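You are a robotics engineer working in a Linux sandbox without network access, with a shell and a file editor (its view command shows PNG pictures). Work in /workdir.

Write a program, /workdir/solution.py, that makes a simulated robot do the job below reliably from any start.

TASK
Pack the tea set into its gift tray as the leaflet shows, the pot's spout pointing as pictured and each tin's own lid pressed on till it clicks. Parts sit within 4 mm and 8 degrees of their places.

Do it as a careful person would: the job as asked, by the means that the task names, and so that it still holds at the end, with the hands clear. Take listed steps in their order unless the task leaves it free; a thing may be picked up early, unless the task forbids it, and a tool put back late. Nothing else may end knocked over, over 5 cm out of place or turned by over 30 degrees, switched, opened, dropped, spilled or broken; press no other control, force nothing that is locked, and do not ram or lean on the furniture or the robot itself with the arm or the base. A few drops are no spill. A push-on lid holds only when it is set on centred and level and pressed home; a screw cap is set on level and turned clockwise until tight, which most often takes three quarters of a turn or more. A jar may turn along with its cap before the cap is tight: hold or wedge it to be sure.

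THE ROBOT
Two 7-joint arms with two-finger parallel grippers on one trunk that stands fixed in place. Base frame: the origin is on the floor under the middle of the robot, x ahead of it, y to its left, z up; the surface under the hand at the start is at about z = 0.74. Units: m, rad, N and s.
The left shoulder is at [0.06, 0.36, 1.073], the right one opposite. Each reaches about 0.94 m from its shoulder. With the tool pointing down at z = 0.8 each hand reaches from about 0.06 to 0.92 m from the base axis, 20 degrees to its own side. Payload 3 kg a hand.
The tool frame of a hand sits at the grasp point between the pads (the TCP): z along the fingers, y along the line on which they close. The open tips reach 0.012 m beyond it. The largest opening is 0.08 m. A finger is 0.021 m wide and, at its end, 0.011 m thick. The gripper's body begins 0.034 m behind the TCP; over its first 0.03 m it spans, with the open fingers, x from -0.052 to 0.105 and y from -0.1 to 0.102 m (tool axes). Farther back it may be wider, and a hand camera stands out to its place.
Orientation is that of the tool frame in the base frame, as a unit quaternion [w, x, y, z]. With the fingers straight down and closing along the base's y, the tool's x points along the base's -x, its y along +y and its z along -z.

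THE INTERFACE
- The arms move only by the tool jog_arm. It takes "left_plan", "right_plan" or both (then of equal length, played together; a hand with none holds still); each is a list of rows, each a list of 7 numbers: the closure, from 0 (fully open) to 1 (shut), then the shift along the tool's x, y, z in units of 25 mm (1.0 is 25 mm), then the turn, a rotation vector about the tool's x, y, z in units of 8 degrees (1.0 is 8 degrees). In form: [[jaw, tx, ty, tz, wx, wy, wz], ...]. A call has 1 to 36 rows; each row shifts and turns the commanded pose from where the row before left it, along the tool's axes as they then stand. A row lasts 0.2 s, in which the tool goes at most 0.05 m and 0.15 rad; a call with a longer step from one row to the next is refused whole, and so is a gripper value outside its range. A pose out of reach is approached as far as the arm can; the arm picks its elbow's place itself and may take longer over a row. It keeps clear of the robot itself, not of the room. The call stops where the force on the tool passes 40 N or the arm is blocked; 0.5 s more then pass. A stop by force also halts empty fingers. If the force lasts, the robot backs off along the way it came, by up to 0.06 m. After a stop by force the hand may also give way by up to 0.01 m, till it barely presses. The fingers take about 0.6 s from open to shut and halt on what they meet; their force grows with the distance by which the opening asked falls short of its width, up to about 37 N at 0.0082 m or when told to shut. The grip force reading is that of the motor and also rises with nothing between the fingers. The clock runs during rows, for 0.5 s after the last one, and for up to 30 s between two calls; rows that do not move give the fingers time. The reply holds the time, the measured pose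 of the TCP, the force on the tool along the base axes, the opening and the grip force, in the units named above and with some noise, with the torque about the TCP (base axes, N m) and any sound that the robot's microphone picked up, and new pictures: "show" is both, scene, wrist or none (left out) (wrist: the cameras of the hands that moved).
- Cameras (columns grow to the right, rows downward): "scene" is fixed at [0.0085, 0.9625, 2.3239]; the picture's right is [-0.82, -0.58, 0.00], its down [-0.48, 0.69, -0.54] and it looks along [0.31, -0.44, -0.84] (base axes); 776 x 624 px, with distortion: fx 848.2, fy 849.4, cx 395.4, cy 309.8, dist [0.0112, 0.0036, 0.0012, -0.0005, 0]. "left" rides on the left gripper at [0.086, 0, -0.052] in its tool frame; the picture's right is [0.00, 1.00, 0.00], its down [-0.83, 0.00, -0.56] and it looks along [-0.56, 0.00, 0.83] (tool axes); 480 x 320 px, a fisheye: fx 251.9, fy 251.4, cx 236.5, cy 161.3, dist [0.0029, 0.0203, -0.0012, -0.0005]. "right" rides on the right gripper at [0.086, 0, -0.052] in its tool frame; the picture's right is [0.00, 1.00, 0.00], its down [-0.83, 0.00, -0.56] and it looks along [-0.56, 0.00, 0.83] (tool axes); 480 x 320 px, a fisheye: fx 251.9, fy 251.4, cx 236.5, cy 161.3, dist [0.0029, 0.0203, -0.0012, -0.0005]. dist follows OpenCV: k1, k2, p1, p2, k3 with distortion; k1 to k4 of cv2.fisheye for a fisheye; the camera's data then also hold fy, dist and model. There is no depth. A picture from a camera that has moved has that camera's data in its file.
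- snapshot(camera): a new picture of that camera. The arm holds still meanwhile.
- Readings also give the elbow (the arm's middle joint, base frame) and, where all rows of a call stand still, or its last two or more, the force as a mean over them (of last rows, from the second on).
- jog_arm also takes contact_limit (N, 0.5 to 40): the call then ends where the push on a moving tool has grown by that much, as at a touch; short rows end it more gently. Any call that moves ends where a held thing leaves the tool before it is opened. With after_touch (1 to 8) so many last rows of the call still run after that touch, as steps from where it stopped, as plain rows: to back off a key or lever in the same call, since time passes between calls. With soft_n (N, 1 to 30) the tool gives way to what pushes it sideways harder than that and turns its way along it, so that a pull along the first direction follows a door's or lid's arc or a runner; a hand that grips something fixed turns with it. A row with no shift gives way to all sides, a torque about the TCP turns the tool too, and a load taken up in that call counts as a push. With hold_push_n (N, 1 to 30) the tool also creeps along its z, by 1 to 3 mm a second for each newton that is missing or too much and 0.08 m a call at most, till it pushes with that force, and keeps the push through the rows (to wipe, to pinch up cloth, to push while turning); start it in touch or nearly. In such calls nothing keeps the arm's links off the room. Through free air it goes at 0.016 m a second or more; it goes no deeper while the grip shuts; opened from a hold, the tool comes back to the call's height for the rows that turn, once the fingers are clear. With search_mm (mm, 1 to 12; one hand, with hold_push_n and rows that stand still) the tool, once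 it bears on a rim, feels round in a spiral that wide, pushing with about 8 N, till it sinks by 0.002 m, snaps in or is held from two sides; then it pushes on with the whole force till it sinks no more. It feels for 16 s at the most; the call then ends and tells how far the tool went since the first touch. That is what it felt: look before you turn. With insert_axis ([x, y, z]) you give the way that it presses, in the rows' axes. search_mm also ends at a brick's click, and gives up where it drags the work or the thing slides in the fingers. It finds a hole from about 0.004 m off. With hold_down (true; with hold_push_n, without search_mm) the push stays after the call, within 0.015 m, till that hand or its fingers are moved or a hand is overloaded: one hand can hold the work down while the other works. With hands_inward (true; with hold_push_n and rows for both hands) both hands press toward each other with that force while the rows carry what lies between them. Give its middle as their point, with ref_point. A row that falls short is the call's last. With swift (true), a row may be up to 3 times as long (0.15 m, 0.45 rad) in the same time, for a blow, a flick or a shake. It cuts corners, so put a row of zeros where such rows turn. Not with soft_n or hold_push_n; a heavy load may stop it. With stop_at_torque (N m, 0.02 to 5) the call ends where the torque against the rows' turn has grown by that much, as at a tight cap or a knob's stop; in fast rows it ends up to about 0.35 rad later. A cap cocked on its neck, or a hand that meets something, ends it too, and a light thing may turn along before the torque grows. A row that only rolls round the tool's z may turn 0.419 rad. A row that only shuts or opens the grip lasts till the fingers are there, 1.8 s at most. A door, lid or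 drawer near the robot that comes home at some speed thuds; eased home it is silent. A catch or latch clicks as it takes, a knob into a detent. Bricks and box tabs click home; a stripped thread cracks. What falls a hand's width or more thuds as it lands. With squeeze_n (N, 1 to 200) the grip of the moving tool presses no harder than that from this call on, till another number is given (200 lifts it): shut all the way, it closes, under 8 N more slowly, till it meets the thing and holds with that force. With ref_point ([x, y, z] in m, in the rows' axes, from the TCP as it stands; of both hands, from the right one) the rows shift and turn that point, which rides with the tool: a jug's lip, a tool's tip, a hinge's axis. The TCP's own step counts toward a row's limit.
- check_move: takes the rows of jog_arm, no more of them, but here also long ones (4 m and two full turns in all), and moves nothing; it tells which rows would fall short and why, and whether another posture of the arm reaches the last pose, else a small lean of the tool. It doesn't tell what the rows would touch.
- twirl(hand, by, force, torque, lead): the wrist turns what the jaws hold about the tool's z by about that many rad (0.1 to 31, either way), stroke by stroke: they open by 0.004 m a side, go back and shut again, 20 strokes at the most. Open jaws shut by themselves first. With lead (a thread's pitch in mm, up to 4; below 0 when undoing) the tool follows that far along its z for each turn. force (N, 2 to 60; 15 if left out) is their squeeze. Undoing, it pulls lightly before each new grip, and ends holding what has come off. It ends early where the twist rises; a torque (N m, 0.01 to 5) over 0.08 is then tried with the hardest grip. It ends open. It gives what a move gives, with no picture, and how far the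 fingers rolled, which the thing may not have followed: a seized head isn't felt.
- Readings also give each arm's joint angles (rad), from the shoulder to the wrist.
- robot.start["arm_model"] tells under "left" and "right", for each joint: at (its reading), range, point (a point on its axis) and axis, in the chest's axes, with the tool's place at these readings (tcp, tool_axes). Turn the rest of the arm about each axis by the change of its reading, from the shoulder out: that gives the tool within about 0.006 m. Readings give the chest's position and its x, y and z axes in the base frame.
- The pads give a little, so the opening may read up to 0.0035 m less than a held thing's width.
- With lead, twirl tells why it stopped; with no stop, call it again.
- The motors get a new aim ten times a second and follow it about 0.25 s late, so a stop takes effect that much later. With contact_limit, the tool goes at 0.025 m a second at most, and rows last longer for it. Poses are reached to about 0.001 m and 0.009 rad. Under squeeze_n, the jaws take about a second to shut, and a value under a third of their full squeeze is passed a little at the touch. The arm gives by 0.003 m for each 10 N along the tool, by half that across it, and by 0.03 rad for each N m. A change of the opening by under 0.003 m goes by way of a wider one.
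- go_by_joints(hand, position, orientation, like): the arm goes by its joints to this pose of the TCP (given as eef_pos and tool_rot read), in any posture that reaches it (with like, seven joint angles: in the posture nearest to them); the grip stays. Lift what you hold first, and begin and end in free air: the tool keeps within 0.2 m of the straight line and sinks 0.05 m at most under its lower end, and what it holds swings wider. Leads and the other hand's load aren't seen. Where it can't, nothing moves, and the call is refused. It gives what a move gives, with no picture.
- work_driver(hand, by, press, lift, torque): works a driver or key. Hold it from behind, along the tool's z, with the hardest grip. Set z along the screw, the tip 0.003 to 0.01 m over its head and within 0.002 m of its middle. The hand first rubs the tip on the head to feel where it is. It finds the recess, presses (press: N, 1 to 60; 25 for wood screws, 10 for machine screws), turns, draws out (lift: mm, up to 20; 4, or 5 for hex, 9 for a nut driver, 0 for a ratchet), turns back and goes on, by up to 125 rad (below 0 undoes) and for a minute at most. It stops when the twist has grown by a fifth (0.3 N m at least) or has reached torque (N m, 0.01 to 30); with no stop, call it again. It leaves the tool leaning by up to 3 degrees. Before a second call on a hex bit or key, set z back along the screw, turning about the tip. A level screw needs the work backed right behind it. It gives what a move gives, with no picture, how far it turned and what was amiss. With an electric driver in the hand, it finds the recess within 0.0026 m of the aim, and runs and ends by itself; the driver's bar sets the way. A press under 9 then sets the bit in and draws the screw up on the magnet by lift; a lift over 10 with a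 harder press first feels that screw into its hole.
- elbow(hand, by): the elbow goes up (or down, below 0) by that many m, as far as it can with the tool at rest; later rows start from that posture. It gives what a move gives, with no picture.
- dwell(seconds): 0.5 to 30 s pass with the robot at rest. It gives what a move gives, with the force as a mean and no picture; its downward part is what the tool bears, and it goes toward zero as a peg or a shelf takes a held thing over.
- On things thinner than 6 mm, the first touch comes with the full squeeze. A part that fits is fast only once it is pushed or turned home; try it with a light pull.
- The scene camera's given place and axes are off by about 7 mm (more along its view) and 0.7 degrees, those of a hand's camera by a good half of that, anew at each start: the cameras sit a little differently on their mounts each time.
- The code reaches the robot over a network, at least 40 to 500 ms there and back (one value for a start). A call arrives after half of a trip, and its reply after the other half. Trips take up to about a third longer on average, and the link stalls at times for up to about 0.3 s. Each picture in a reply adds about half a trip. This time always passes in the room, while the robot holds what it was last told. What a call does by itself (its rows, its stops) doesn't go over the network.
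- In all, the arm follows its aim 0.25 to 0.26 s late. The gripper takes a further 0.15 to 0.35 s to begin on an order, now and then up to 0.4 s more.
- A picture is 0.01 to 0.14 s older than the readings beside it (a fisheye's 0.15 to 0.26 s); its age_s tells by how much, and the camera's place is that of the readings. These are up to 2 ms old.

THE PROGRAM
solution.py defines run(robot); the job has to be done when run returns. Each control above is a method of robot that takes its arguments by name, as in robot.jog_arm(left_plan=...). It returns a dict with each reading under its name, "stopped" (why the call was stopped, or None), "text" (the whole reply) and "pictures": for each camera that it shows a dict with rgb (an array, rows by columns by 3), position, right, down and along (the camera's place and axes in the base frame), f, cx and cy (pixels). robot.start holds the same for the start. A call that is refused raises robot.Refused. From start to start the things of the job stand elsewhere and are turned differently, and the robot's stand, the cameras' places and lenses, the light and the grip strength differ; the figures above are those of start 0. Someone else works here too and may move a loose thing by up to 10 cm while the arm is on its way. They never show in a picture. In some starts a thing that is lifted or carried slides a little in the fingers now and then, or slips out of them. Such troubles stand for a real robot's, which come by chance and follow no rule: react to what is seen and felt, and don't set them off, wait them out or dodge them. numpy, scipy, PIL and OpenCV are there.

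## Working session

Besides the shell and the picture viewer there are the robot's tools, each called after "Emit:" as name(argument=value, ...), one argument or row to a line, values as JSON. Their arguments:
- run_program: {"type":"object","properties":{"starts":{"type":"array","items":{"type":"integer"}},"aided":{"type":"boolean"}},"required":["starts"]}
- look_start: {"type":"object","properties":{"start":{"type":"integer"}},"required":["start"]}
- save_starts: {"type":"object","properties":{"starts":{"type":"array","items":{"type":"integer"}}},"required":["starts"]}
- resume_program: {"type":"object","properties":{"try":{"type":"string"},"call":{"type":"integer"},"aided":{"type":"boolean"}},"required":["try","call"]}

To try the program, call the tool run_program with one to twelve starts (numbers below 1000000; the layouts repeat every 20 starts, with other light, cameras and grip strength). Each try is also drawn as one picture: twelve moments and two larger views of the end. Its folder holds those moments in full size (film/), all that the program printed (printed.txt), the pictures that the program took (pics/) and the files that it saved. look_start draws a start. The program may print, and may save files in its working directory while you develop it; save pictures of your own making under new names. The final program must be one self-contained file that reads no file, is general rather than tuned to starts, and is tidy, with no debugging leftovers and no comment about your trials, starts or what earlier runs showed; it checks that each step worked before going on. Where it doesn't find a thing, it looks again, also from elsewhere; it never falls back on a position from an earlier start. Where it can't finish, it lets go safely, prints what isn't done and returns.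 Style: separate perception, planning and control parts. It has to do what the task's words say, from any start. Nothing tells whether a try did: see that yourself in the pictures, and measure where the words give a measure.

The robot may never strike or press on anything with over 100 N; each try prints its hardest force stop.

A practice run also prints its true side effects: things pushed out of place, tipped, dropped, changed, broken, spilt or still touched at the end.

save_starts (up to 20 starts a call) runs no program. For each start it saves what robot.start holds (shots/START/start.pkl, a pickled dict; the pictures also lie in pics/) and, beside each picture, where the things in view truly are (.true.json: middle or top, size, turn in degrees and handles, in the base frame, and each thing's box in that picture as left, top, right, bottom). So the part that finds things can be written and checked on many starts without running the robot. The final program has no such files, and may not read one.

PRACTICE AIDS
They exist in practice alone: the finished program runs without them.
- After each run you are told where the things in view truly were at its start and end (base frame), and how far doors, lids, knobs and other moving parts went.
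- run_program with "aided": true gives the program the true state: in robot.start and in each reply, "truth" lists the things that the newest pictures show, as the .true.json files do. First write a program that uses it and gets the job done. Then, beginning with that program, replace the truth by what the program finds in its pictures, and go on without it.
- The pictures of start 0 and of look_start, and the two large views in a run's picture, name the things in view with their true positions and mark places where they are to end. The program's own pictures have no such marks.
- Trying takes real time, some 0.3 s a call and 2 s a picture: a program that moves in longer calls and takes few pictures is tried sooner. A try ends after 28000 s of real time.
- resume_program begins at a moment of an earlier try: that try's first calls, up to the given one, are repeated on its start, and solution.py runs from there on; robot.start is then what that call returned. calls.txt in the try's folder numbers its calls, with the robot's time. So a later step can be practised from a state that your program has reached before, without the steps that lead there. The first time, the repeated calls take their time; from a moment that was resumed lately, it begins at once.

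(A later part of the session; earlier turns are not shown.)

Emit:
run_program(
  starts=[101,102,109,110,112,113,114,115,116,117,118,119],
  aided=true,
)

```text
start 101: the program ran to its end; ended at 1878 s after 1081 calls; force stops 0; side effects: none; picture: runs/012_start101/film.png
truly, at the start (base frame, m): green tasting cup middle [0.508, 0.236, 0.769], turned 104.0 degrees; white tasting cup middle [0.414, 0.351, 0.769], turned -170.0 degrees; blue tasting cup middle [0.663, 0.094, 0.769], turned -136.0 degrees; blue tasting cup middle [0.735, 0.411, 0.758], turned -86.0 degrees; white tasting cup middle [0.391, 0.254, 0.769], turned -80.0 degrees; green tasting cup middle [0.578, 0.257, 0.769], turned -88.0 degrees; small clay pot middle [0.421, -0.264, 0.774], turned 160.0 degrees; small clay pot lid middle [0.709, -0.136, 0.764], turned -78.0 degrees; cream sharing jug middle [0.653, 0.254, 0.778], turned 81.0 degrees; small red tin middle [0.568, -0.284, 0.774], turned -105.0 degrees; small green tin middle [0.691, -0.254, 0.774], turned -11.0 degrees; small black tin middle [0.687, -0.429, 0.767], turned -95.0 degrees; bamboo leaf scoop middle [0.696, -0.039, 0.759], turned -117.0 degrees; clay tortoise middle [0.7, 0.329, 0.768], turned -111.0 degrees; red tin lid middle [0.663, -0.359, 0.759], turned 146.0 degrees; green tin lid middle [0.543, -0.42, 0.753], turned 130.0 degrees
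truly, at the end (base frame, m): green tasting cup middle [0.425, -0.14, 0.776], turned 105.0 degrees; white tasting cup middle [0.425, 0.093, 0.776], turned -170.0 degrees; blue tasting cup middle [0.425, 0.034, 0.776], turned -136.0 degrees; blue tasting cup middle [0.425, -0.022, 0.776], turned -37.0 degrees; white tasting cup middle [0.425, -0.081, 0.776], turned -81.0 degrees; green tasting cup middle [0.426, 0.149, 0.776], turned -87.0 degrees; small clay pot middle [0.55, 0.119, 0.781], turned -90.0 degrees; small clay pot lid middle [0.55, 0.117, 0.808], turned 137.0 degrees; cream sharing jug middle [0.558, 0.028, 0.785], turned -88.0 degrees; small red tin middle [0.56, -0.036, 0.781], turned -90.0 degrees; small green tin middle [0.56, -0.088, 0.781], turned -89.0 degrees; small black tin middle [0.558, -0.142, 0.781], turned -92.0 degrees; bamboo leaf scoop middle [0.491, -0.094, 0.772], turned -90.0 degrees; clay tortoise middle [0.489, 0.016, 0.775], turned -83.0 degrees; red tin lid middle [0.56, -0.036, 0.802], turned 146.0 degrees; green tin lid middle [0.56, -0.088, 0.802], turned 117.0 degrees
Setback: the lid of the pot does not go down into its place
Setback: the lid of the pot does not go down into its place
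Setback: the lid of the pot does not go down into its place
Setback: the lid of the pot does not go down into its place
Setback: the lid of the pot is no longer where it was
Setback: the lid of the pot does not go down into its place
Setback: the lid of the pot does not go down into its place
Setback: the lid of the pot does not go down into its place
Setback: the lid of the pot does not go down into its place
Setback: the lid of the black tin is no longer where it was
Not packed: lid of the pot
3345 end: cpu 323 s, 236 views

start 102: the program ran to its end; ended at 1210 s after 674 calls; force stops 0; side effects: none; picture: runs/012_start102/film.png
truly, at the start (base frame, m): green tasting cup middle [0.556, 0.457, 0.769], turned 117.0 degrees; white tasting cup middle [0.305, 0.579, 0.769], turned 87.0 degrees; blue tasting cup middle [0.485, 0.533, 0.769], turned -96.0 degrees; blue tasting cup middle [0.389, 0.597, 0.769], turned 14.0 degrees; white tasting cup middle [0.32, 0.512, 0.769], turned 84.0 degrees; green tasting cup middle [0.636, 0.542, 0.757], turned 130.0 degrees; small clay pot middle [0.328, -0.111, 0.774], turned 169.0 degrees; small clay pot lid middle [0.61, 0.195, 0.764], turned 9.0 degrees; cream sharing jug middle [0.56, 0.56, 0.778], turned -90.0 degrees; small red tin middle [0.421, -0.11, 0.774], turned -114.0 degrees; small green tin middle [0.49, -0.132, 0.774], turned -6.0 degrees; small black tin middle [0.482, -0.247, 0.759], turned 1.0 degrees; bamboo leaf scoop middle [0.56, 0.205, 0.759], turned -90.0 degrees; clay tortoise middle [0.542, 0.34, 0.768], turned -166.0 degrees; red tin lid middle [0.413, -0.21, 0.757], turned -170.0 degrees; green tin lid middle [0.569, -0.161, 0.759], turned -46.0 degrees
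truly, at the end (base frame, m): green tasting cup middle [0.324, 0.351, 0.776], turned 117.0 degrees; white tasting cup middle [0.324, 0.118, 0.776], turned 87.0 degrees; blue tasting cup middle [0.325, 0.235, 0.776], turned -116.0 degrees; blue tasting cup middle [0.325, 0.176, 0.776], turned 13.0 degrees; white tasting cup middle [0.324, 0.294, 0.776], turned 63.0 degrees; green tasting cup middle [0.325, 0.061, 0.776], turned 129.0 degrees; small clay pot middle [0.451, 0.319, 0.781], turned -90.0 degrees; small clay pot lid middle [0.451, 0.318, 0.808], turned 9.0 degrees; cream sharing jug middle [0.459, 0.226, 0.785], turned -87.0 degrees; small red tin middle [0.459, 0.164, 0.781], turned -89.0 degrees; small green tin middle [0.459, 0.112, 0.781], turned 87.0 degrees; small black tin middle [0.46, 0.06, 0.781], turned -89.0 degrees; bamboo leaf scoop middle [0.39, 0.106, 0.772], turned -90.0 degrees; clay tortoise middle [0.389, 0.217, 0.775], turned -84.0 degrees; red tin lid middle [0.459, 0.164, 0.802], turned 32.0 degrees; green tin lid middle [0.459, 0.112, 0.802], turned -46.0 degrees
Not packed: lid of the pot
2522 end: cpu 212 s, 160 views

start 109: the program ran to its end; ended at 3025 s after 2098 calls; force stops 0; side effects: none; picture: runs/012_start109/film.png
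truly, at the start (base frame, m): green tasting cup middle [0.378, 0.29, 0.769], turned 88.0 degrees; white tasting cup middle [0.326, 0.452, 0.769], turned 22.0 degrees; blue tasting cup middle [0.652, 0.447, 0.757], turned 110.0 degrees; blue tasting cup middle [0.471, 0.36, 0.769], turned -39.0 degrees; white tasting cup middle [0.326, 0.364, 0.769], turned -174.0 degrees; green tasting cup middle [0.553, 0.287, 0.769], turned -81.0 degrees; small clay pot middle [0.34, -0.218, 0.774], turned -89.0 degrees; small clay pot lid middle [0.609, -0.062, 0.764], turned 176.0 degrees; cream sharing jug middle [0.577, 0.383, 0.778], turned 52.0 degrees; small red tin middle [0.518, -0.219, 0.774], turned -157.0 degrees; small green tin middle [0.412, -0.405, 0.759], turned 3.0 degrees; small black tin middle [0.271, -0.281, 0.774], turned 48.0 degrees; bamboo leaf scoop middle [0.543, -0.048, 0.759], turned 81.0 degrees; clay tortoise middle [0.475, 0.436, 0.768], turned 69.0 degrees; red tin lid middle [0.354, -0.336, 0.759], turned 87.0 degrees; green tin lid middle [0.562, -0.352, 0.759], turned -172.0 degrees
truly, at the end (base frame, m): green tasting cup middle [0.325, -0.092, 0.776], turned 88.0 degrees; white tasting cup middle [0.325, -0.031, 0.776], turned 43.0 degrees; blue tasting cup middle [0.324, 0.025, 0.776], turned 110.0 degrees; blue tasting cup middle [0.325, 0.083, 0.776], turned -38.0 degrees; white tasting cup middle [0.325, 0.142, 0.776], turned 125.0 degrees; green tasting cup middle [0.324, 0.2, 0.776], turned -80.0 degrees; small clay pot middle [0.451, 0.171, 0.781], turned -90.0 degrees; small clay pot lid middle [0.451, 0.17, 0.808], turned 179.0 degrees; cream sharing jug middle [0.458, 0.077, 0.785], turned -94.0 degrees; small red tin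 middle [0.46, 0.013, 0.781], turned -90.0 degrees; small green tin middle [0.46, -0.039, 0.781], turned -88.0 degrees; small black tin middle [0.459, -0.092, 0.781], turned -93.0 degrees; bamboo leaf scoop middle [0.392, -0.044, 0.772], turned 90.0 degrees; clay tortoise middle [0.387, 0.067, 0.775], turned -89.0 degrees; red tin lid middle [0.46, 0.014, 0.811], turned -173.0 degrees; green tin lid middle [0.46, -0.039, 0.802], turned -172.0 degrees
Setback: the lid of the red tin does not go down into its place
Setback: things have been moved
Setback: the lid of the red tin does not go down into its place
Setback: the lid of the red tin does not go down into its place
Setback: the lid of the red tin does not go down into its place
Setback: the lid of the red tin does not go down into its place
Setback: the red tin is nowhere to be seen
Setback: the red tin is nowhere to be seen
Setback: the lid of the black tin does not go down into its place
Setback: the red tin is nowhere to be seen
Setback: the red tin is nowhere to be seen
Setback: the red tin is nowhere to be seen
Setback: the red tin is nowhere to be seen
Setback: the red tin is nowhere to be seen
Setback: the red tin is nowhere to be seen
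Not packed: lid of the pot, red tin, lid of the red tin
5261 end: cpu 495 s, 560 views

start 110: the program ran to its end; ended at 1403 s after 794 calls; force stops 0; side effects: none; picture: runs/012_start110/film.png
truly, at the start (base frame, m): green tasting cup middle [0.566, 0.48, 0.769], turned 3.0 degrees; white tasting cup middle [0.489, 0.557, 0.769], turned 147.0 degrees; blue tasting cup middle [0.644, 0.47, 0.769], turned 2.0 degrees; blue tasting cup middle [0.717, 0.589, 0.769], turned 169.0 degrees; white tasting cup middle [0.48, 0.451, 0.769], turned -137.0 degrees; green tasting cup middle [0.628, 0.603, 0.769], turned -67.0 degrees; small clay pot middle [0.496, -0.055, 0.774], turned -2.0 degrees; small clay pot lid middle [0.62, -0.176, 0.764], turned -44.0 degrees; cream sharing jug middle [0.73, 0.5, 0.778], turned -104.0 degrees; small red tin middle [0.788, -0.204, 0.767], turned 58.0 degrees; small green tin middle [0.758, 0.015, 0.774], turned 88.0 degrees; small black tin middle [0.545, -0.246, 0.759], turned 0.0 degrees; bamboo leaf scoop middle [0.71, 0.205, 0.759], turned -90.0 degrees; clay tortoise middle [0.749, 0.342, 0.768], turned 100.0 degrees; red tin lid middle [0.685, -0.213, 0.755], turned 43.0 degrees; green tin lid middle [0.703, -0.067, 0.759], turned -74.0 degrees
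truly, at the end (base frame, m): green tasting cup middle [0.474, 0.35, 0.776], turned 4.0 degrees; white tasting cup middle [0.476, 0.293, 0.776], turned 147.0 degrees; blue tasting cup middle [0.476, 0.234, 0.776], turned -1.0 degrees; blue tasting cup middle [0.473, 0.176, 0.776], turned 180.0 degrees; white tasting cup middle [0.476, 0.12, 0.776], turned -131.0 degrees; green tasting cup middle [0.475, 0.06, 0.776], turned -67.0 degrees; small clay pot middle [0.603, 0.321, 0.781], turned -91.0 degrees; small clay pot lid middle [0.603, 0.323, 0.811], turned -43.0 degrees; cream sharing jug middle [0.609, 0.228, 0.785], turned -94.0 degrees; small red tin middle [0.608, 0.164, 0.781], turned 91.0 degrees; small green tin middle [0.61, 0.111, 0.781], turned 93.0 degrees; small black tin middle [0.609, 0.058, 0.781], turned -90.0 degrees; bamboo leaf scoop middle [0.539, 0.107, 0.772], turned -90.0 degrees; clay tortoise middle [0.539, 0.218, 0.775], turned -91.0 degrees; red tin lid middle [0.608, 0.164, 0.802], turned 75.0 degrees; green tin lid middle [0.61, 0.111, 0.802], turned -74.0 degrees
Setback: the red tin does not go down into its place
Setback: things have been moved
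Setback: stopped in row 11 (right hand): the held thing left the tool
Setback: stopped in row 7 (left hand): the held thing left the tool
The tea set is packed.
2671 end: cpu 222 s, 177 views

start 112: the program ran to its end; ended at 1646 s after 854 calls; force stops 0; side effects: none; picture: runs/012_start112/film.png
truly, at the start (base frame, m): green tasting cup middle [0.385, 0.373, 0.769], turned -62.0 degrees; white tasting cup middle [0.27, 0.425, 0.769], turned 141.0 degrees; blue tasting cup middle [0.467, 0.336, 0.769], turned -106.0 degrees; blue tasting cup middle [0.64, 0.474, 0.757], turned 128.0 degrees; white tasting cup middle [0.556, 0.368, 0.769], turned 27.0 degrees; green tasting cup middle [0.421, 0.453, 0.769], turned 150.0 degrees; small clay pot middle [0.304, -0.222, 0.774], turned 168.0 degrees; small clay pot lid middle [0.573, 0.001, 0.764], turned -112.0 degrees; cream sharing jug middle [0.549, 0.507, 0.778], turned 144.0 degrees; small red tin middle [0.613, -0.061, 0.774], turned 98.0 degrees; small green tin middle [0.443, -0.127, 0.774], turned -7.0 degrees; small black tin middle [0.656, -0.351, 0.759], turned 96.0 degrees; bamboo leaf scoop middle [0.56, 0.105, 0.759], turned -90.0 degrees; clay tortoise middle [0.603, 0.289, 0.768], turned 85.0 degrees; red tin lid middle [0.432, -0.212, 0.759], turned -88.0 degrees; green tin lid middle [0.494, -0.222, 0.759], turned 143.0 degrees
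truly, at the end (base frame, m): green tasting cup middle [0.324, -0.04, 0.776], turned -61.0 degrees; white tasting cup middle [0.326, 0.018, 0.776], turned 37.0 degrees; blue tasting cup middle [0.325, 0.133, 0.776], turned -105.0 degrees; blue tasting cup middle [0.324, 0.079, 0.776], turned 128.0 degrees; white tasting cup middle [0.326, 0.192, 0.776], turned 26.0 degrees; green tasting cup middle [0.323, 0.251, 0.776], turned 130.0 degrees; small clay pot middle [0.45, 0.222, 0.781], turned -90.0 degrees; small clay pot lid middle [0.45, 0.22, 0.808], turned -112.0 degrees; cream sharing jug middle [0.457, 0.127, 0.785], turned -91.0 degrees; small red tin middle [0.46, 0.062, 0.781], turned 87.0 degrees; small green tin middle [0.459, 0.011, 0.781], turned -91.0 degrees; small black tin middle [0.459, -0.04, 0.781], turned -94.0 degrees; bamboo leaf scoop middle [0.389, 0.007, 0.772], turned -90.0 degrees; clay tortoise middle [0.388, 0.118, 0.775], turned -90.0 degrees; red tin lid middle [0.46, 0.062, 0.802], turned -86.0 degrees; green tin lid middle [0.459, 0.011, 0.802], turned 144.0 degrees
Setback: the black tin is no longer where it was
Setback: the black tin is no longer where it was
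Setback: the black tin is no longer where it was
Setback: the black tin is no longer where it was
Setback: the black tin is no longer where it was
Setback: the black tin is no longer where it was
Setback: the black tin is no longer where it was
Setback: the black tin is no longer where it was
Setback: the black tin is no longer where it was
Setback: the black tin is no longer where it was
Setback: the lid of the black tin is no longer where it was
Not packed: lid of the pot
2881 end: cpu 258 s, 198 views

start 113: the program ran to its end; ended at 1708 s after 857 calls; force stops 0; side effects: none; picture: runs/012_start113/film.png
truly, at the start (base frame, m): green tasting cup middle [0.447, 0.441, 0.769], turned 22.0 degrees; white tasting cup middle [0.358, 0.601, 0.769], turned -4.0 degrees; blue tasting cup middle [0.708, 0.568, 0.757], turned -113.0 degrees; blue tasting cup middle [0.525, 0.572, 0.769], turned -21.0 degrees; white tasting cup middle [0.431, 0.587, 0.769], turned -62.0 degrees; green tasting cup middle [0.599, 0.493, 0.769], turned 76.0 degrees; small clay pot middle [0.446, -0.034, 0.774], turned -178.0 degrees; small clay pot lid middle [0.686, 0.23, 0.754], turned 92.0 degrees; cream sharing jug middle [0.614, 0.605, 0.778], turned -75.0 degrees; small red tin middle [0.599, 0.09, 0.774], turned 177.0 degrees; small green tin middle [0.698, -0.191, 0.759], turned -165.0 degrees; small black tin middle [0.64, -0.196, 0.774], turned -165.0 degrees; bamboo leaf scoop middle [0.595, 0.233, 0.759], turned 92.0 degrees; clay tortoise middle [0.61, 0.385, 0.768], turned -76.0 degrees; red tin lid middle [0.509, -0.166, 0.759], turned -134.0 degrees; green tin lid middle [0.416, -0.213, 0.755], turned -143.0 degrees
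truly, at the end (base frame, m): green tasting cup middle [0.374, 0.058, 0.776], turned 22.0 degrees; white tasting cup middle [0.372, 0.117, 0.776], turned -4.0 degrees; blue tasting cup middle [0.373, 0.175, 0.776], turned -113.0 degrees; blue tasting cup middle [0.375, 0.233, 0.776], turned -11.0 degrees; white tasting cup middle [0.373, 0.292, 0.776], turned -62.0 degrees; green tasting cup middle [0.374, 0.35, 0.776], turned 77.0 degrees; small clay pot middle [0.5, 0.319, 0.781], turned -90.0 degrees; small clay pot lid middle [0.499, 0.32, 0.808], turned 91.0 degrees; cream sharing jug middle [0.511, 0.227, 0.785], turned -86.0 degrees; small red tin middle [0.51, 0.164, 0.781], turned 91.0 degrees; small green tin middle [0.509, 0.112, 0.781], turned 88.0 degrees; small black tin middle [0.51, 0.06, 0.781], turned -92.0 degrees; bamboo leaf scoop middle [0.44, 0.107, 0.772], turned 90.0 degrees; clay tortoise middle [0.438, 0.216, 0.775], turned -90.0 degrees; red tin lid middle [0.51, 0.164, 0.802], turned -135.0 degrees; green tin lid middle [0.509, 0.112, 0.802], turned -140.0 degrees
Setback: the red tin does not go down into its place
Setback: the green tin does not go down into its place
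Setback: things have been moved
Not packed: pot, lid of the pot
3014 end: cpu 239 s, 206 views

start 114: the program ran to its end; ended at 1595 s after 747 calls; force stops 0; side effects: none; picture: runs/012_start114/film.png
truly, at the start (base frame, m): green tasting cup middle [0.408, 0.406, 0.769], turned -175.0 degrees; white tasting cup middle [0.763, 0.386, 0.758], turned 151.0 degrees; blue tasting cup middle [0.593, 0.367, 0.769], turned 171.0 degrees; blue tasting cup middle [0.501, 0.347, 0.769], turned 82.0 degrees; white tasting cup middle [0.409, 0.298, 0.769], turned 35.0 degrees; green tasting cup middle [0.674, 0.348, 0.769], turned 22.0 degrees; small clay pot middle [0.415, -0.235, 0.774], turned -65.0 degrees; small clay pot lid middle [0.468, -0.369, 0.757], turned 146.0 degrees; cream sharing jug middle [0.738, 0.436, 0.766], turned -89.0 degrees; small red tin middle [0.573, -0.262, 0.774], turned -94.0 degrees; small green tin middle [0.685, -0.264, 0.774], turned -111.0 degrees; small black tin middle [0.396, -0.334, 0.774], turned 132.0 degrees; bamboo leaf scoop middle [0.66, 0.055, 0.759], turned -90.0 degrees; clay tortoise middle [0.699, 0.194, 0.768], turned -74.0 degrees; red tin lid middle [0.574, -0.197, 0.759], turned -105.0 degrees; green tin lid middle [0.599, -0.364, 0.755], turned 141.0 degrees
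truly, at the end (base frame, m): green tasting cup middle [0.425, -0.092, 0.776], turned -174.0 degrees; white tasting cup middle [0.426, -0.031, 0.776], turned 159.0 degrees; blue tasting cup middle [0.426, 0.084, 0.776], turned 172.0 degrees; blue tasting cup middle [0.425, 0.025, 0.776], turned 82.0 degrees; white tasting cup middle [0.426, 0.144, 0.776], turned 35.0 degrees; green tasting cup middle [0.425, 0.199, 0.776], turned 22.0 degrees; small clay pot middle [0.551, 0.169, 0.781], turned -89.0 degrees; small clay pot lid middle [0.551, 0.169, 0.808], turned 95.0 degrees; cream sharing jug middle [0.559, 0.076, 0.785], turned -101.0 degrees; small red tin middle [0.56, 0.014, 0.781], turned -89.0 degrees; small green tin middle [0.56, -0.038, 0.781], turned -90.0 degrees; small black tin middle [0.559, -0.09, 0.781], turned 86.0 degrees; bamboo leaf scoop middle [0.492, -0.044, 0.772], turned -90.0 degrees; clay tortoise middle [0.488, 0.066, 0.775], turned -81.0 degrees; red tin lid middle [0.56, 0.014, 0.802], turned -105.0 degrees; green tin lid middle [0.56, -0.038, 0.802], turned -24.0 degrees
Not packed: lid of the pot
2903 end: cpu 246 s, 177 views

start 115: the program ran to its end; ended at 1684 s after 724 calls; force stops 0; side effects: none; picture: runs/012_start115/film.png
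truly, at the start (base frame, m): green tasting cup middle [0.717, 0.424, 0.769], turned -139.0 degrees; white tasting cup middle [0.437, 0.407, 0.769], turned 40.0 degrees; blue tasting cup middle [0.629, 0.333, 0.769], turned -90.0 degrees; blue tasting cup middle [0.587, 0.451, 0.769], turned -49.0 degrees; white tasting cup middle [0.435, 0.32, 0.769], turned -145.0 degrees; green tasting cup middle [0.539, 0.339, 0.769], turned 43.0 degrees; small clay pot middle [0.426, -0.319, 0.774], turned 112.0 degrees; small clay pot lid middle [0.513, -0.214, 0.764], turned -108.0 degrees; cream sharing jug middle [0.707, 0.192, 0.778], turned -179.0 degrees; small red tin middle [0.533, -0.35, 0.774], turned -99.0 degrees; small green tin middle [0.884, -0.418, 0.759], turned -41.0 degrees; small black tin middle [0.61, -0.173, 0.774], turned 22.0 degrees; bamboo leaf scoop middle [0.749, 0.039, 0.759], turned -89.0 degrees; clay tortoise middle [0.706, 0.296, 0.768], turned -150.0 degrees; red tin lid middle [0.446, -0.186, 0.759], turned 2.0 degrees; green tin lid middle [0.594, -0.386, 0.747], turned -163.0 degrees
truly, at the end (base frame, m): green tasting cup middle [0.475, -0.09, 0.776], turned -139.0 degrees; white tasting cup middle [0.475, 0.143, 0.776], turned 40.0 degrees; blue tasting cup middle [0.474, 0.025, 0.776], turned -89.0 degrees; blue tasting cup middle [0.474, 0.084, 0.776], turned -49.0 degrees; white tasting cup middle [0.474, -0.033, 0.776], turned -145.0 degrees; green tasting cup middle [0.475, 0.2, 0.776], turned 43.0 degrees; small clay pot middle [0.6, 0.169, 0.781], turned -91.0 degrees; small clay pot lid middle [0.602, 0.169, 0.808], turned 174.0 degrees; cream sharing jug middle [0.61, 0.078, 0.785], turned -92.0 degrees; small red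 tin middle [0.61, 0.013, 0.781], turned -89.0 degrees; small green tin middle [0.61, -0.039, 0.781], turned -91.0 degrees; small black tin middle [0.61, -0.091, 0.781], turned 88.0 degrees; bamboo leaf scoop middle [0.54, -0.044, 0.772], turned -90.0 degrees; clay tortoise middle [0.538, 0.067, 0.775], turned -89.0 degrees; red tin lid middle [0.61, 0.013, 0.802], turned 11.0 degrees; green tin lid middle [0.61, -0.039, 0.802], turned -155.0 degrees
Setback: stopped in row 16 (left hand): the held thing left the tool
Setback: the lid of the black tin is no longer where it was
Not packed: lid of the pot
3007 end: cpu 223 s, 171 views

start 116: the program ran to its end; ended at 1795 s after 875 calls; force stops 0; side effects: none; picture: runs/012_start116/film.png
truly, at the start (base frame, m): green tasting cup middle [0.576, 0.271, 0.769], turned 12.0 degrees; white tasting cup middle [0.389, 0.456, 0.769], turned 149.0 degrees; blue tasting cup middle [0.283, 0.347, 0.769], turned 123.0 degrees; blue tasting cup middle [0.645, 0.409, 0.757], turned 61.0 degrees; white tasting cup middle [0.412, 0.346, 0.769], turned -34.0 degrees; green tasting cup middle [0.464, 0.443, 0.769], turned -1.0 degrees; small clay pot middle [0.516, -0.374, 0.767], turned 11.0 degrees; small clay pot lid middle [0.587, -0.082, 0.764], turned -71.0 degrees; cream sharing jug middle [0.612, 0.189, 0.778], turned 179.0 degrees; small red tin middle [0.369, -0.266, 0.774], turned 143.0 degrees; small green tin middle [0.669, -0.336, 0.759], turned -99.0 degrees; small black tin middle [0.345, -0.187, 0.774], turned 66.0 degrees; bamboo leaf scoop middle [0.564, 0.025, 0.759], turned 95.0 degrees; clay tortoise middle [0.545, 0.139, 0.768], turned 153.0 degrees; red tin lid middle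 [0.591, -0.144, 0.759], turned -74.0 degrees; green tin lid middle [0.268, -0.189, 0.759], turned 173.0 degrees
truly, at the end (base frame, m): green tasting cup middle [0.324, 0.2, 0.776], turned 12.0 degrees; white tasting cup middle [0.326, 0.142, 0.776], turned 149.0 degrees; blue tasting cup middle [0.325, 0.084, 0.776], turned 54.0 degrees; blue tasting cup middle [0.325, 0.025, 0.776], turned 60.0 degrees; white tasting cup middle [0.324, -0.033, 0.776], turned -33.0 degrees; small clay pot middle [0.45, 0.172, 0.781], turned -90.0 degrees; small clay pot lid middle [0.45, 0.17, 0.808], turned -71.0 degrees; cream sharing jug middle [0.46, 0.08, 0.785], turned -92.0 degrees; small red tin middle [0.459, 0.012, 0.781], turned 87.0 degrees; small green tin middle [0.46, -0.038, 0.781], turned 89.0 degrees; small black tin middle [0.46, -0.09, 0.781], turned 92.0 degrees; bamboo leaf scoop middle [0.39, -0.044, 0.772], turned 90.0 degrees; clay tortoise middle [0.388, 0.068, 0.775], turned -84.0 degrees; red tin lid middle [0.459, 0.012, 0.802], turned -82.0 degrees; green tin lid middle [0.46, -0.038, 0.802], turned -167.0 degrees; black tin lid middle [0.46, -0.09, 0.802], turned -176.0 degrees
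Setback: the fingers met something on their way down to the pot
Setback: the green tin is no longer where it was
Setback: the lid of the red tin does not go down into its place
Setback: the tortoise does not go down into its place
Not packed: lid of the pot
3153 end: cpu 273 s, 201 views

start 117: the program ran to its end; ended at 3981 s after 2042 calls; force stops 0; side effects: none; picture: runs/012_start117/film.png
truly, at the start (base frame, m): green tasting cup middle [0.497, 0.533, 0.769], turned -90.0 degrees; white tasting cup middle [0.391, 0.621, 0.769], turned -68.0 degrees; blue tasting cup middle [0.615, 0.49, 0.769], turned 70.0 degrees; blue tasting cup middle [0.508, 0.617, 0.769], turned -116.0 degrees; white tasting cup middle [0.405, 0.507, 0.769], turned -144.0 degrees; green tasting cup middle [0.579, 0.615, 0.769], turned -90.0 degrees; small clay pot middle [0.391, -0.102, 0.774], turned -60.0 degrees; small clay pot lid middle [0.622, -0.171, 0.755], turned -9.0 degrees; cream sharing jug middle [0.637, 0.587, 0.778], turned -91.0 degrees; small red tin middle [0.685, -0.198, 0.759], turned -2.0 degrees; small green tin middle [0.495, -0.011, 0.774], turned -179.0 degrees; small black tin middle [0.425, 0.019, 0.774], turned -11.0 degrees; bamboo leaf scoop middle [0.656, 0.291, 0.759], turned 65.0 degrees; clay tortoise middle [0.664, 0.654, 0.768], turned 0.0 degrees; red tin lid middle [0.49, -0.144, 0.759], turned -95.0 degrees; green tin lid middle [0.708, -0.096, 0.759], turned -107.0 degrees
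truly, at the end (base frame, m): green tasting cup middle [0.426, 0.4, 0.776], turned -91.0 degrees; white tasting cup middle [0.427, 0.167, 0.776], turned -62.0 degrees; blue tasting cup middle [0.426, 0.224, 0.776], turned 70.0 degrees; blue tasting cup middle [0.426, 0.284, 0.776], turned -117.0 degrees; white tasting cup middle [0.425, 0.34, 0.776], turned -148.0 degrees; green tasting cup middle [0.425, 0.109, 0.776], turned -86.0 degrees; small clay pot middle [0.552, 0.369, 0.781], turned -90.0 degrees; small clay pot lid middle [0.553, 0.37, 0.808], turned -13.0 degrees; cream sharing jug middle [0.561, 0.276, 0.785], turned -89.0 degrees; small red tin middle [0.56, 0.212, 0.781], turned 87.0 degrees; small green tin middle [0.559, 0.161, 0.781], turned -94.0 degrees; small black tin middle [0.56, 0.109, 0.781], turned -88.0 degrees; bamboo leaf scoop middle [0.491, 0.157, 0.772], turned 90.0 degrees; clay tortoise middle [0.488, 0.268, 0.775], turned -90.0 degrees; red tin lid middle [0.56, 0.213, 0.803], turned -98.0 degrees; green tin lid middle [0.559, 0.161, 0.802], turned -97.0 degrees
Setback: the black tin does not go down into its place
Setback: the lid of the red tin does not go down into its place
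Setback: the red tin is no longer where it was
Setback: the red tin is no longer where it was
Setback: the red tin is no longer where it was
Setback: the red tin is no longer where it was
Setback: the red tin is no longer where it was
Setback: no hand can take the red tin
Setback: no hand can take the tortoise
Setback: things have been moved
Setback: the hand met something on its way down
Setback: the hand met something on its way down
Setback: the hand met something on its way down
Setback: the hand met something on its way down
Setback: stopped in row 7 (left hand): the held thing left the tool
Setback: the red tin is nowhere to be seen
Setback: the red tin is nowhere to be seen
Setback: the red tin is nowhere to be seen
Setback: the red tin is nowhere to be seen
Setback: the red tin is nowhere to be seen
Setback: the red tin is nowhere to be seen
Not packed: lid of the pot, red tin, lid of the red tin
6113 end: cpu 584 s, 550 views

start 118: the program ran to its end; ended at 1422 s after 802 calls; force stops 0; side effects: none; picture: runs/012_start118/film.png
truly, at the start (base frame, m): green tasting cup middle [0.587, 0.499, 0.769], turned 129.0 degrees; white tasting cup middle [0.305, 0.555, 0.769], turned -134.0 degrees; blue tasting cup middle [0.455, 0.468, 0.769], turned 158.0 degrees; blue tasting cup middle [0.599, 0.409, 0.769], turned 93.0 degrees; white tasting cup middle [0.315, 0.483, 0.769], turned -90.0 degrees; green tasting cup middle [0.658, 0.572, 0.757], turned -11.0 degrees; small clay pot middle [0.354, -0.061, 0.774], turned -15.0 degrees; small clay pot lid middle [0.611, -0.028, 0.764], turned 77.0 degrees; cream sharing jug middle [0.523, 0.567, 0.778], turned 180.0 degrees; small red tin middle [0.49, -0.069, 0.774],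 turned -64.0 degrees; small green tin middle [0.579, 0.106, 0.774], turned -81.0 degrees; small black tin middle [0.582, 0.036, 0.774], turned 177.0 degrees; bamboo leaf scoop middle [0.571, 0.231, 0.759], turned -96.0 degrees; clay tortoise middle [0.631, 0.216, 0.762], turned -2.0 degrees; red tin lid middle [0.298, -0.166, 0.759], turned 156.0 degrees; green tin lid middle [0.477, -0.2, 0.759], turned -6.0 degrees
truly, at the end (base frame, m): green tasting cup middle [0.324, 0.35, 0.776], turned 130.0 degrees; white tasting cup middle [0.325, 0.12, 0.776], turned 132.0 degrees; blue tasting cup middle [0.324, 0.235, 0.776], turned 127.0 degrees; blue tasting cup middle [0.325, 0.176, 0.776], turned 93.0 degrees; white tasting cup middle [0.324, 0.29, 0.776], turned -90.0 degrees; green tasting cup middle [0.324, 0.059, 0.776], turned -5.0 degrees; small clay pot middle [0.451, 0.319, 0.781], turned -88.0 degrees; small clay pot lid middle [0.45, 0.317, 0.808], turned 77.0 degrees; cream sharing jug middle [0.46, 0.228, 0.785], turned -91.0 degrees; small red tin middle [0.459, 0.164, 0.781], turned -92.0 degrees; small green tin middle [0.46, 0.11, 0.781], turned -89.0 degrees; small black tin middle [0.458, 0.059, 0.781], turned 87.0 degrees; bamboo leaf scoop middle [0.391, 0.108, 0.772], turned -90.0 degrees; clay tortoise middle [0.388, 0.218, 0.775], turned -89.0 degrees; red tin lid middle [0.459, 0.164, 0.802], turned 125.0 degrees; green tin lid middle [0.46, 0.11, 0.802], turned -6.0 degrees
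Setback: stopped in row 11 (left hand): the held thing left the tool
Setback: stopped in row 7 (left hand): the held thing left the tool
Not packed: lid of the pot
2774 end: cpu 264 s, 190 views

start 119: the program ran to its end; ended at 1545 s after 703 calls; force stops 0; side effects: none; picture: runs/012_start119/film.png
truly, at the start (base frame, m): green tasting cup middle [0.571, 0.515, 0.769], turned -44.0 degrees; white tasting cup middle [0.376, 0.639, 0.769], turned -54.0 degrees; blue tasting cup middle [0.681, 0.537, 0.769], turned 161.0 degrees; blue tasting cup middle [0.489, 0.644, 0.769], turned -156.0 degrees; white tasting cup middle [0.384, 0.506, 0.769], turned -54.0 degrees; green tasting cup middle [0.625, 0.636, 0.769], turned 66.0 degrees; small clay pot middle [0.387, -0.098, 0.774], turned 35.0 degrees; small clay pot lid middle [0.653, -0.104, 0.764], turned -68.0 degrees; cream sharing jug middle [0.701, 0.613, 0.778], turned -145.0 degrees; small red tin middle [0.757, -0.116, 0.759], turned -65.0 degrees; small green tin middle [0.685, -0.211, 0.759], turned -7.0 degrees; small black tin middle [0.628, -0.022, 0.774], turned -135.0 degrees; bamboo leaf scoop middle [0.686, 0.235, 0.759], turned 81.0 degrees; clay tortoise middle [0.645, 0.338, 0.768], turned 24.0 degrees; red tin lid middle [0.421, -0.012, 0.759], turned 81.0 degrees; green tin lid middle [0.48, -0.077, 0.759], turned -168.0 degrees
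truly, at the end (base frame, m): green tasting cup middle [0.425, 0.109, 0.776], turned -43.0 degrees; white tasting cup middle [0.424, 0.166, 0.776], turned -53.0 degrees; blue tasting cup middle [0.425, 0.283, 0.776], turned 162.0 degrees; blue tasting cup middle [0.424, 0.225, 0.776], turned -155.0 degrees; white tasting cup middle [0.423, 0.341, 0.776], turned -54.0 degrees; green tasting cup middle [0.424, 0.399, 0.776], turned 65.0 degrees; small clay pot middle [0.551, 0.372, 0.781], turned -90.0 degrees; small clay pot lid middle [0.551, 0.372, 0.808], turned -68.0 degrees; cream sharing jug middle [0.56, 0.276, 0.785], turned -97.0 degrees; small red tin middle [0.56, 0.214, 0.781], turned -93.0 degrees; small green tin middle [0.559, 0.161, 0.781], turned 92.0 degrees; bamboo leaf scoop middle [0.49, 0.156, 0.772], turned 90.0 degrees; clay tortoise middle [0.487, 0.267, 0.775], turned -91.0 degrees; red tin lid middle [0.56, 0.214, 0.802], turned 80.0 degrees; green tin lid middle [0.559, 0.161, 0.802], turned -167.0 degrees
Not packed: lid of the pot
2703 end: cpu 223 s, 164 views
```

```bash
cd /workdir; cp -r src src_bak4; grep -n "L-pot" runs/012_start102/dev.txt | cut -c1-170 | head -40
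```

```text
15: 511 survey [0.395  0.2063 0.7715] 34 views; pot 0.80 L-pot 0.72 jug 0.80 redT 0.72 greenT 0.76 blackT 0.51 t90 L-redT 0.92 t36 L-greenT 0.90 L-blackT 0.82 scoop 0.74 
29: 629 == advance L-pot
30: 660    review L-pot v39 0.77 moved (-0.1,0.3,2.1) tilt 0 err(0.1,-0.5,1.7) tilt 0/0
31: 662    move L-pot right final from [0.61 0.19] pitch 0>0 head 150>150 w 11.1 gaps (7.0,7.0)
32: 676    refit L-pot v41 0.58 moved (-0.2,0.2,0.0) tilt 0 err(-0.1,-0.3,0.4) tilt 0/0
35: 694    held L-pot v42 0.46 moved (0.5,-0.1,0.1) tilt 1 err(1.2,-0.9,0.1) tilt 1/1
40: 715    refit L-pot v43 0.49 moved (0.3,-0.5,-0.2) tilt 1 err(1.2,-0.9,-0.0) tilt 1/0
41: 715    seated L-pot True (0.1,0.1,-0.1) tilt 0.7 yaw 0.1
287:2273    seated L-pot False (0.8,0.9,-4.9) tilt 0.7 yaw 0.1
288:2273    review L-pot v134 0.80 moved (-1.4,-0.3,-2.6) tilt 1 err(-1.0,-0.1,-1.1) tilt 1/0
293:2273    pot 0.60 L-pot 0.80! jug 0.59 redT 0.53 greenT 0.75 blackT 0.63 scoop 0.69 tortoise 0.55 cup1(gre 0.70 cup2(whi 0.79 cup3(blu 0.73 cup4(blu 0.79 cup5(whi 0.62
294:2273 == advance L-pot
296:2293    review L-pot v136 0.49 moved (1.0,0.4,3.9) tilt 1 err(0.0,0.3,2.8) tilt 1/0
297:2293    seated L-pot True (0.7,1.1,-1.3) tilt 0.7 yaw -0.0
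326:2356    seated L-pot False (0.5,0.9,-5.0) tilt 0.7 yaw -0.0
327:2356    review L-pot v142 0.79 moved (-0.2,0.0,-3.7) tilt 1 err(-1.1,0.2,-1.3) tilt 1/0
332:2356    pot 0.64 L-pot 0.79! jug 0.59 redT 0.54 greenT 0.71 blackT 0.61 scoop 0.69 tortoise 0.55 cup1(gre 0.71 cup2(whi 0.78 cup3(blu 0.77 cup4(blu 0.79 cup5(whi 0.65
333:2356 == advance L-pot
335:2377    review L-pot v144 0.51 moved (1.0,0.0,4.2) tilt 1 err(-0.1,0.2,2.8) tilt 1/0
336:2378    seated L-pot True (0.6,1.0,-1.1) tilt 0.7 yaw -0.1
365:2440    seated L-pot False (0.6,0.7,-5.0) tilt 0.7 yaw -0.1
366:2440    review L-pot v150 0.80 moved (-0.1,0.1,-3.8) tilt 1 err(-1.3,0.1,-1.1) tilt 1/0
371:2440    pot 0.64 L-pot 0.80! jug 0.58 redT 0.50 greenT 0.72 blackT 0.61 scoop 0.70 tortoise 0.54 cup1(gre 0.70 cup2(whi 0.77 cup3(blu 0.75 cup4(blu 0.79 cup5(whi 0.64
372:2440 == advance L-pot
374:2459    review L-pot v152 0.52 moved (1.4,0.3,3.6) tilt 0 err(0.1,0.3,2.5) tilt 0/0
375:2459    seated L-pot True (0.6,1.3,-1.6) tilt 0.0 yaw 0.2
404:2518    seated L-pot False (0.6,1.0,-5.1) tilt 0.0 yaw 0.2
405:2518    review L-pot v158 0.79 moved (-0.2,-0.1,-3.5) tilt 0 err(-0.9,0.1,-1.4) tilt 0/0
410:2518    pot 0.64 L-pot 0.79! jug 0.60 redT 0.50 greenT 0.76 blackT 0.62 scoop 0.69 tortoise 0.56 cup1(gre 0.71 cup2(whi 0.79 cup3(blu 0.74 cup4(blu 0.78 cup5(whi 0.65
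```

```bash
cd /workdir && ls && wc -l src/* && cat build.sh
```

```text
a1.py
a10.py
a11.py
a12.py
a13.py
a14.py
a2.py
a3.py
a4.py
a5.py
a6.py
a7.py
a8.py
a9.py
build.sh
cache
cal13.pkl
cal_dev.py
col1.py
col2.py
col3.py
coldata.py
colem.py
collect_tail.py
ctl_explore.py
dev.py
dev_tail.py
ed.py
ev1.py
ev2.py
geo.py
lib.py
montage.py
pics
prof.py
rl.py
runs
sh1.py
sh2.py
shape_dev.py
shots
solution.py
src
src_bak1
src_bak2
src_bak3
src_bak4
start0
t1.py
t10.py
t2.py
t3.py
t4.py
t5.py
t6.py
t7.py
t8.py
t9.py
v
    88 src/00_head.py
    68 src/15_colour.py
   175 src/20_shapes.py
    71 src/25_set.py
   178 src/30_view.py
   138 src/33_tray.py
   269 src/35_fit.py
    40 src/37_leaflet.py
   245 src/40_scene.py
   112 src/50_kin.py
    73 src/52_room.py
   208 src/55_moves.py
   242 src/70_arm.py
   160 src/80_scout.py
   260 src/85_job.py
  2327 total
#!/bin/bash
# build.sh [dev]  -> solution.py
cd /workdir; cat src/*.py > solution.py; [ "$1" = dev ] && cat dev_tail.py >> solution.py; [ -n "$2" ] && cat $2 >> solution.py
python -c "exec(open('/workdir/solution.py').read(),{'__name__':'s'})" && wc -l solution.py
```

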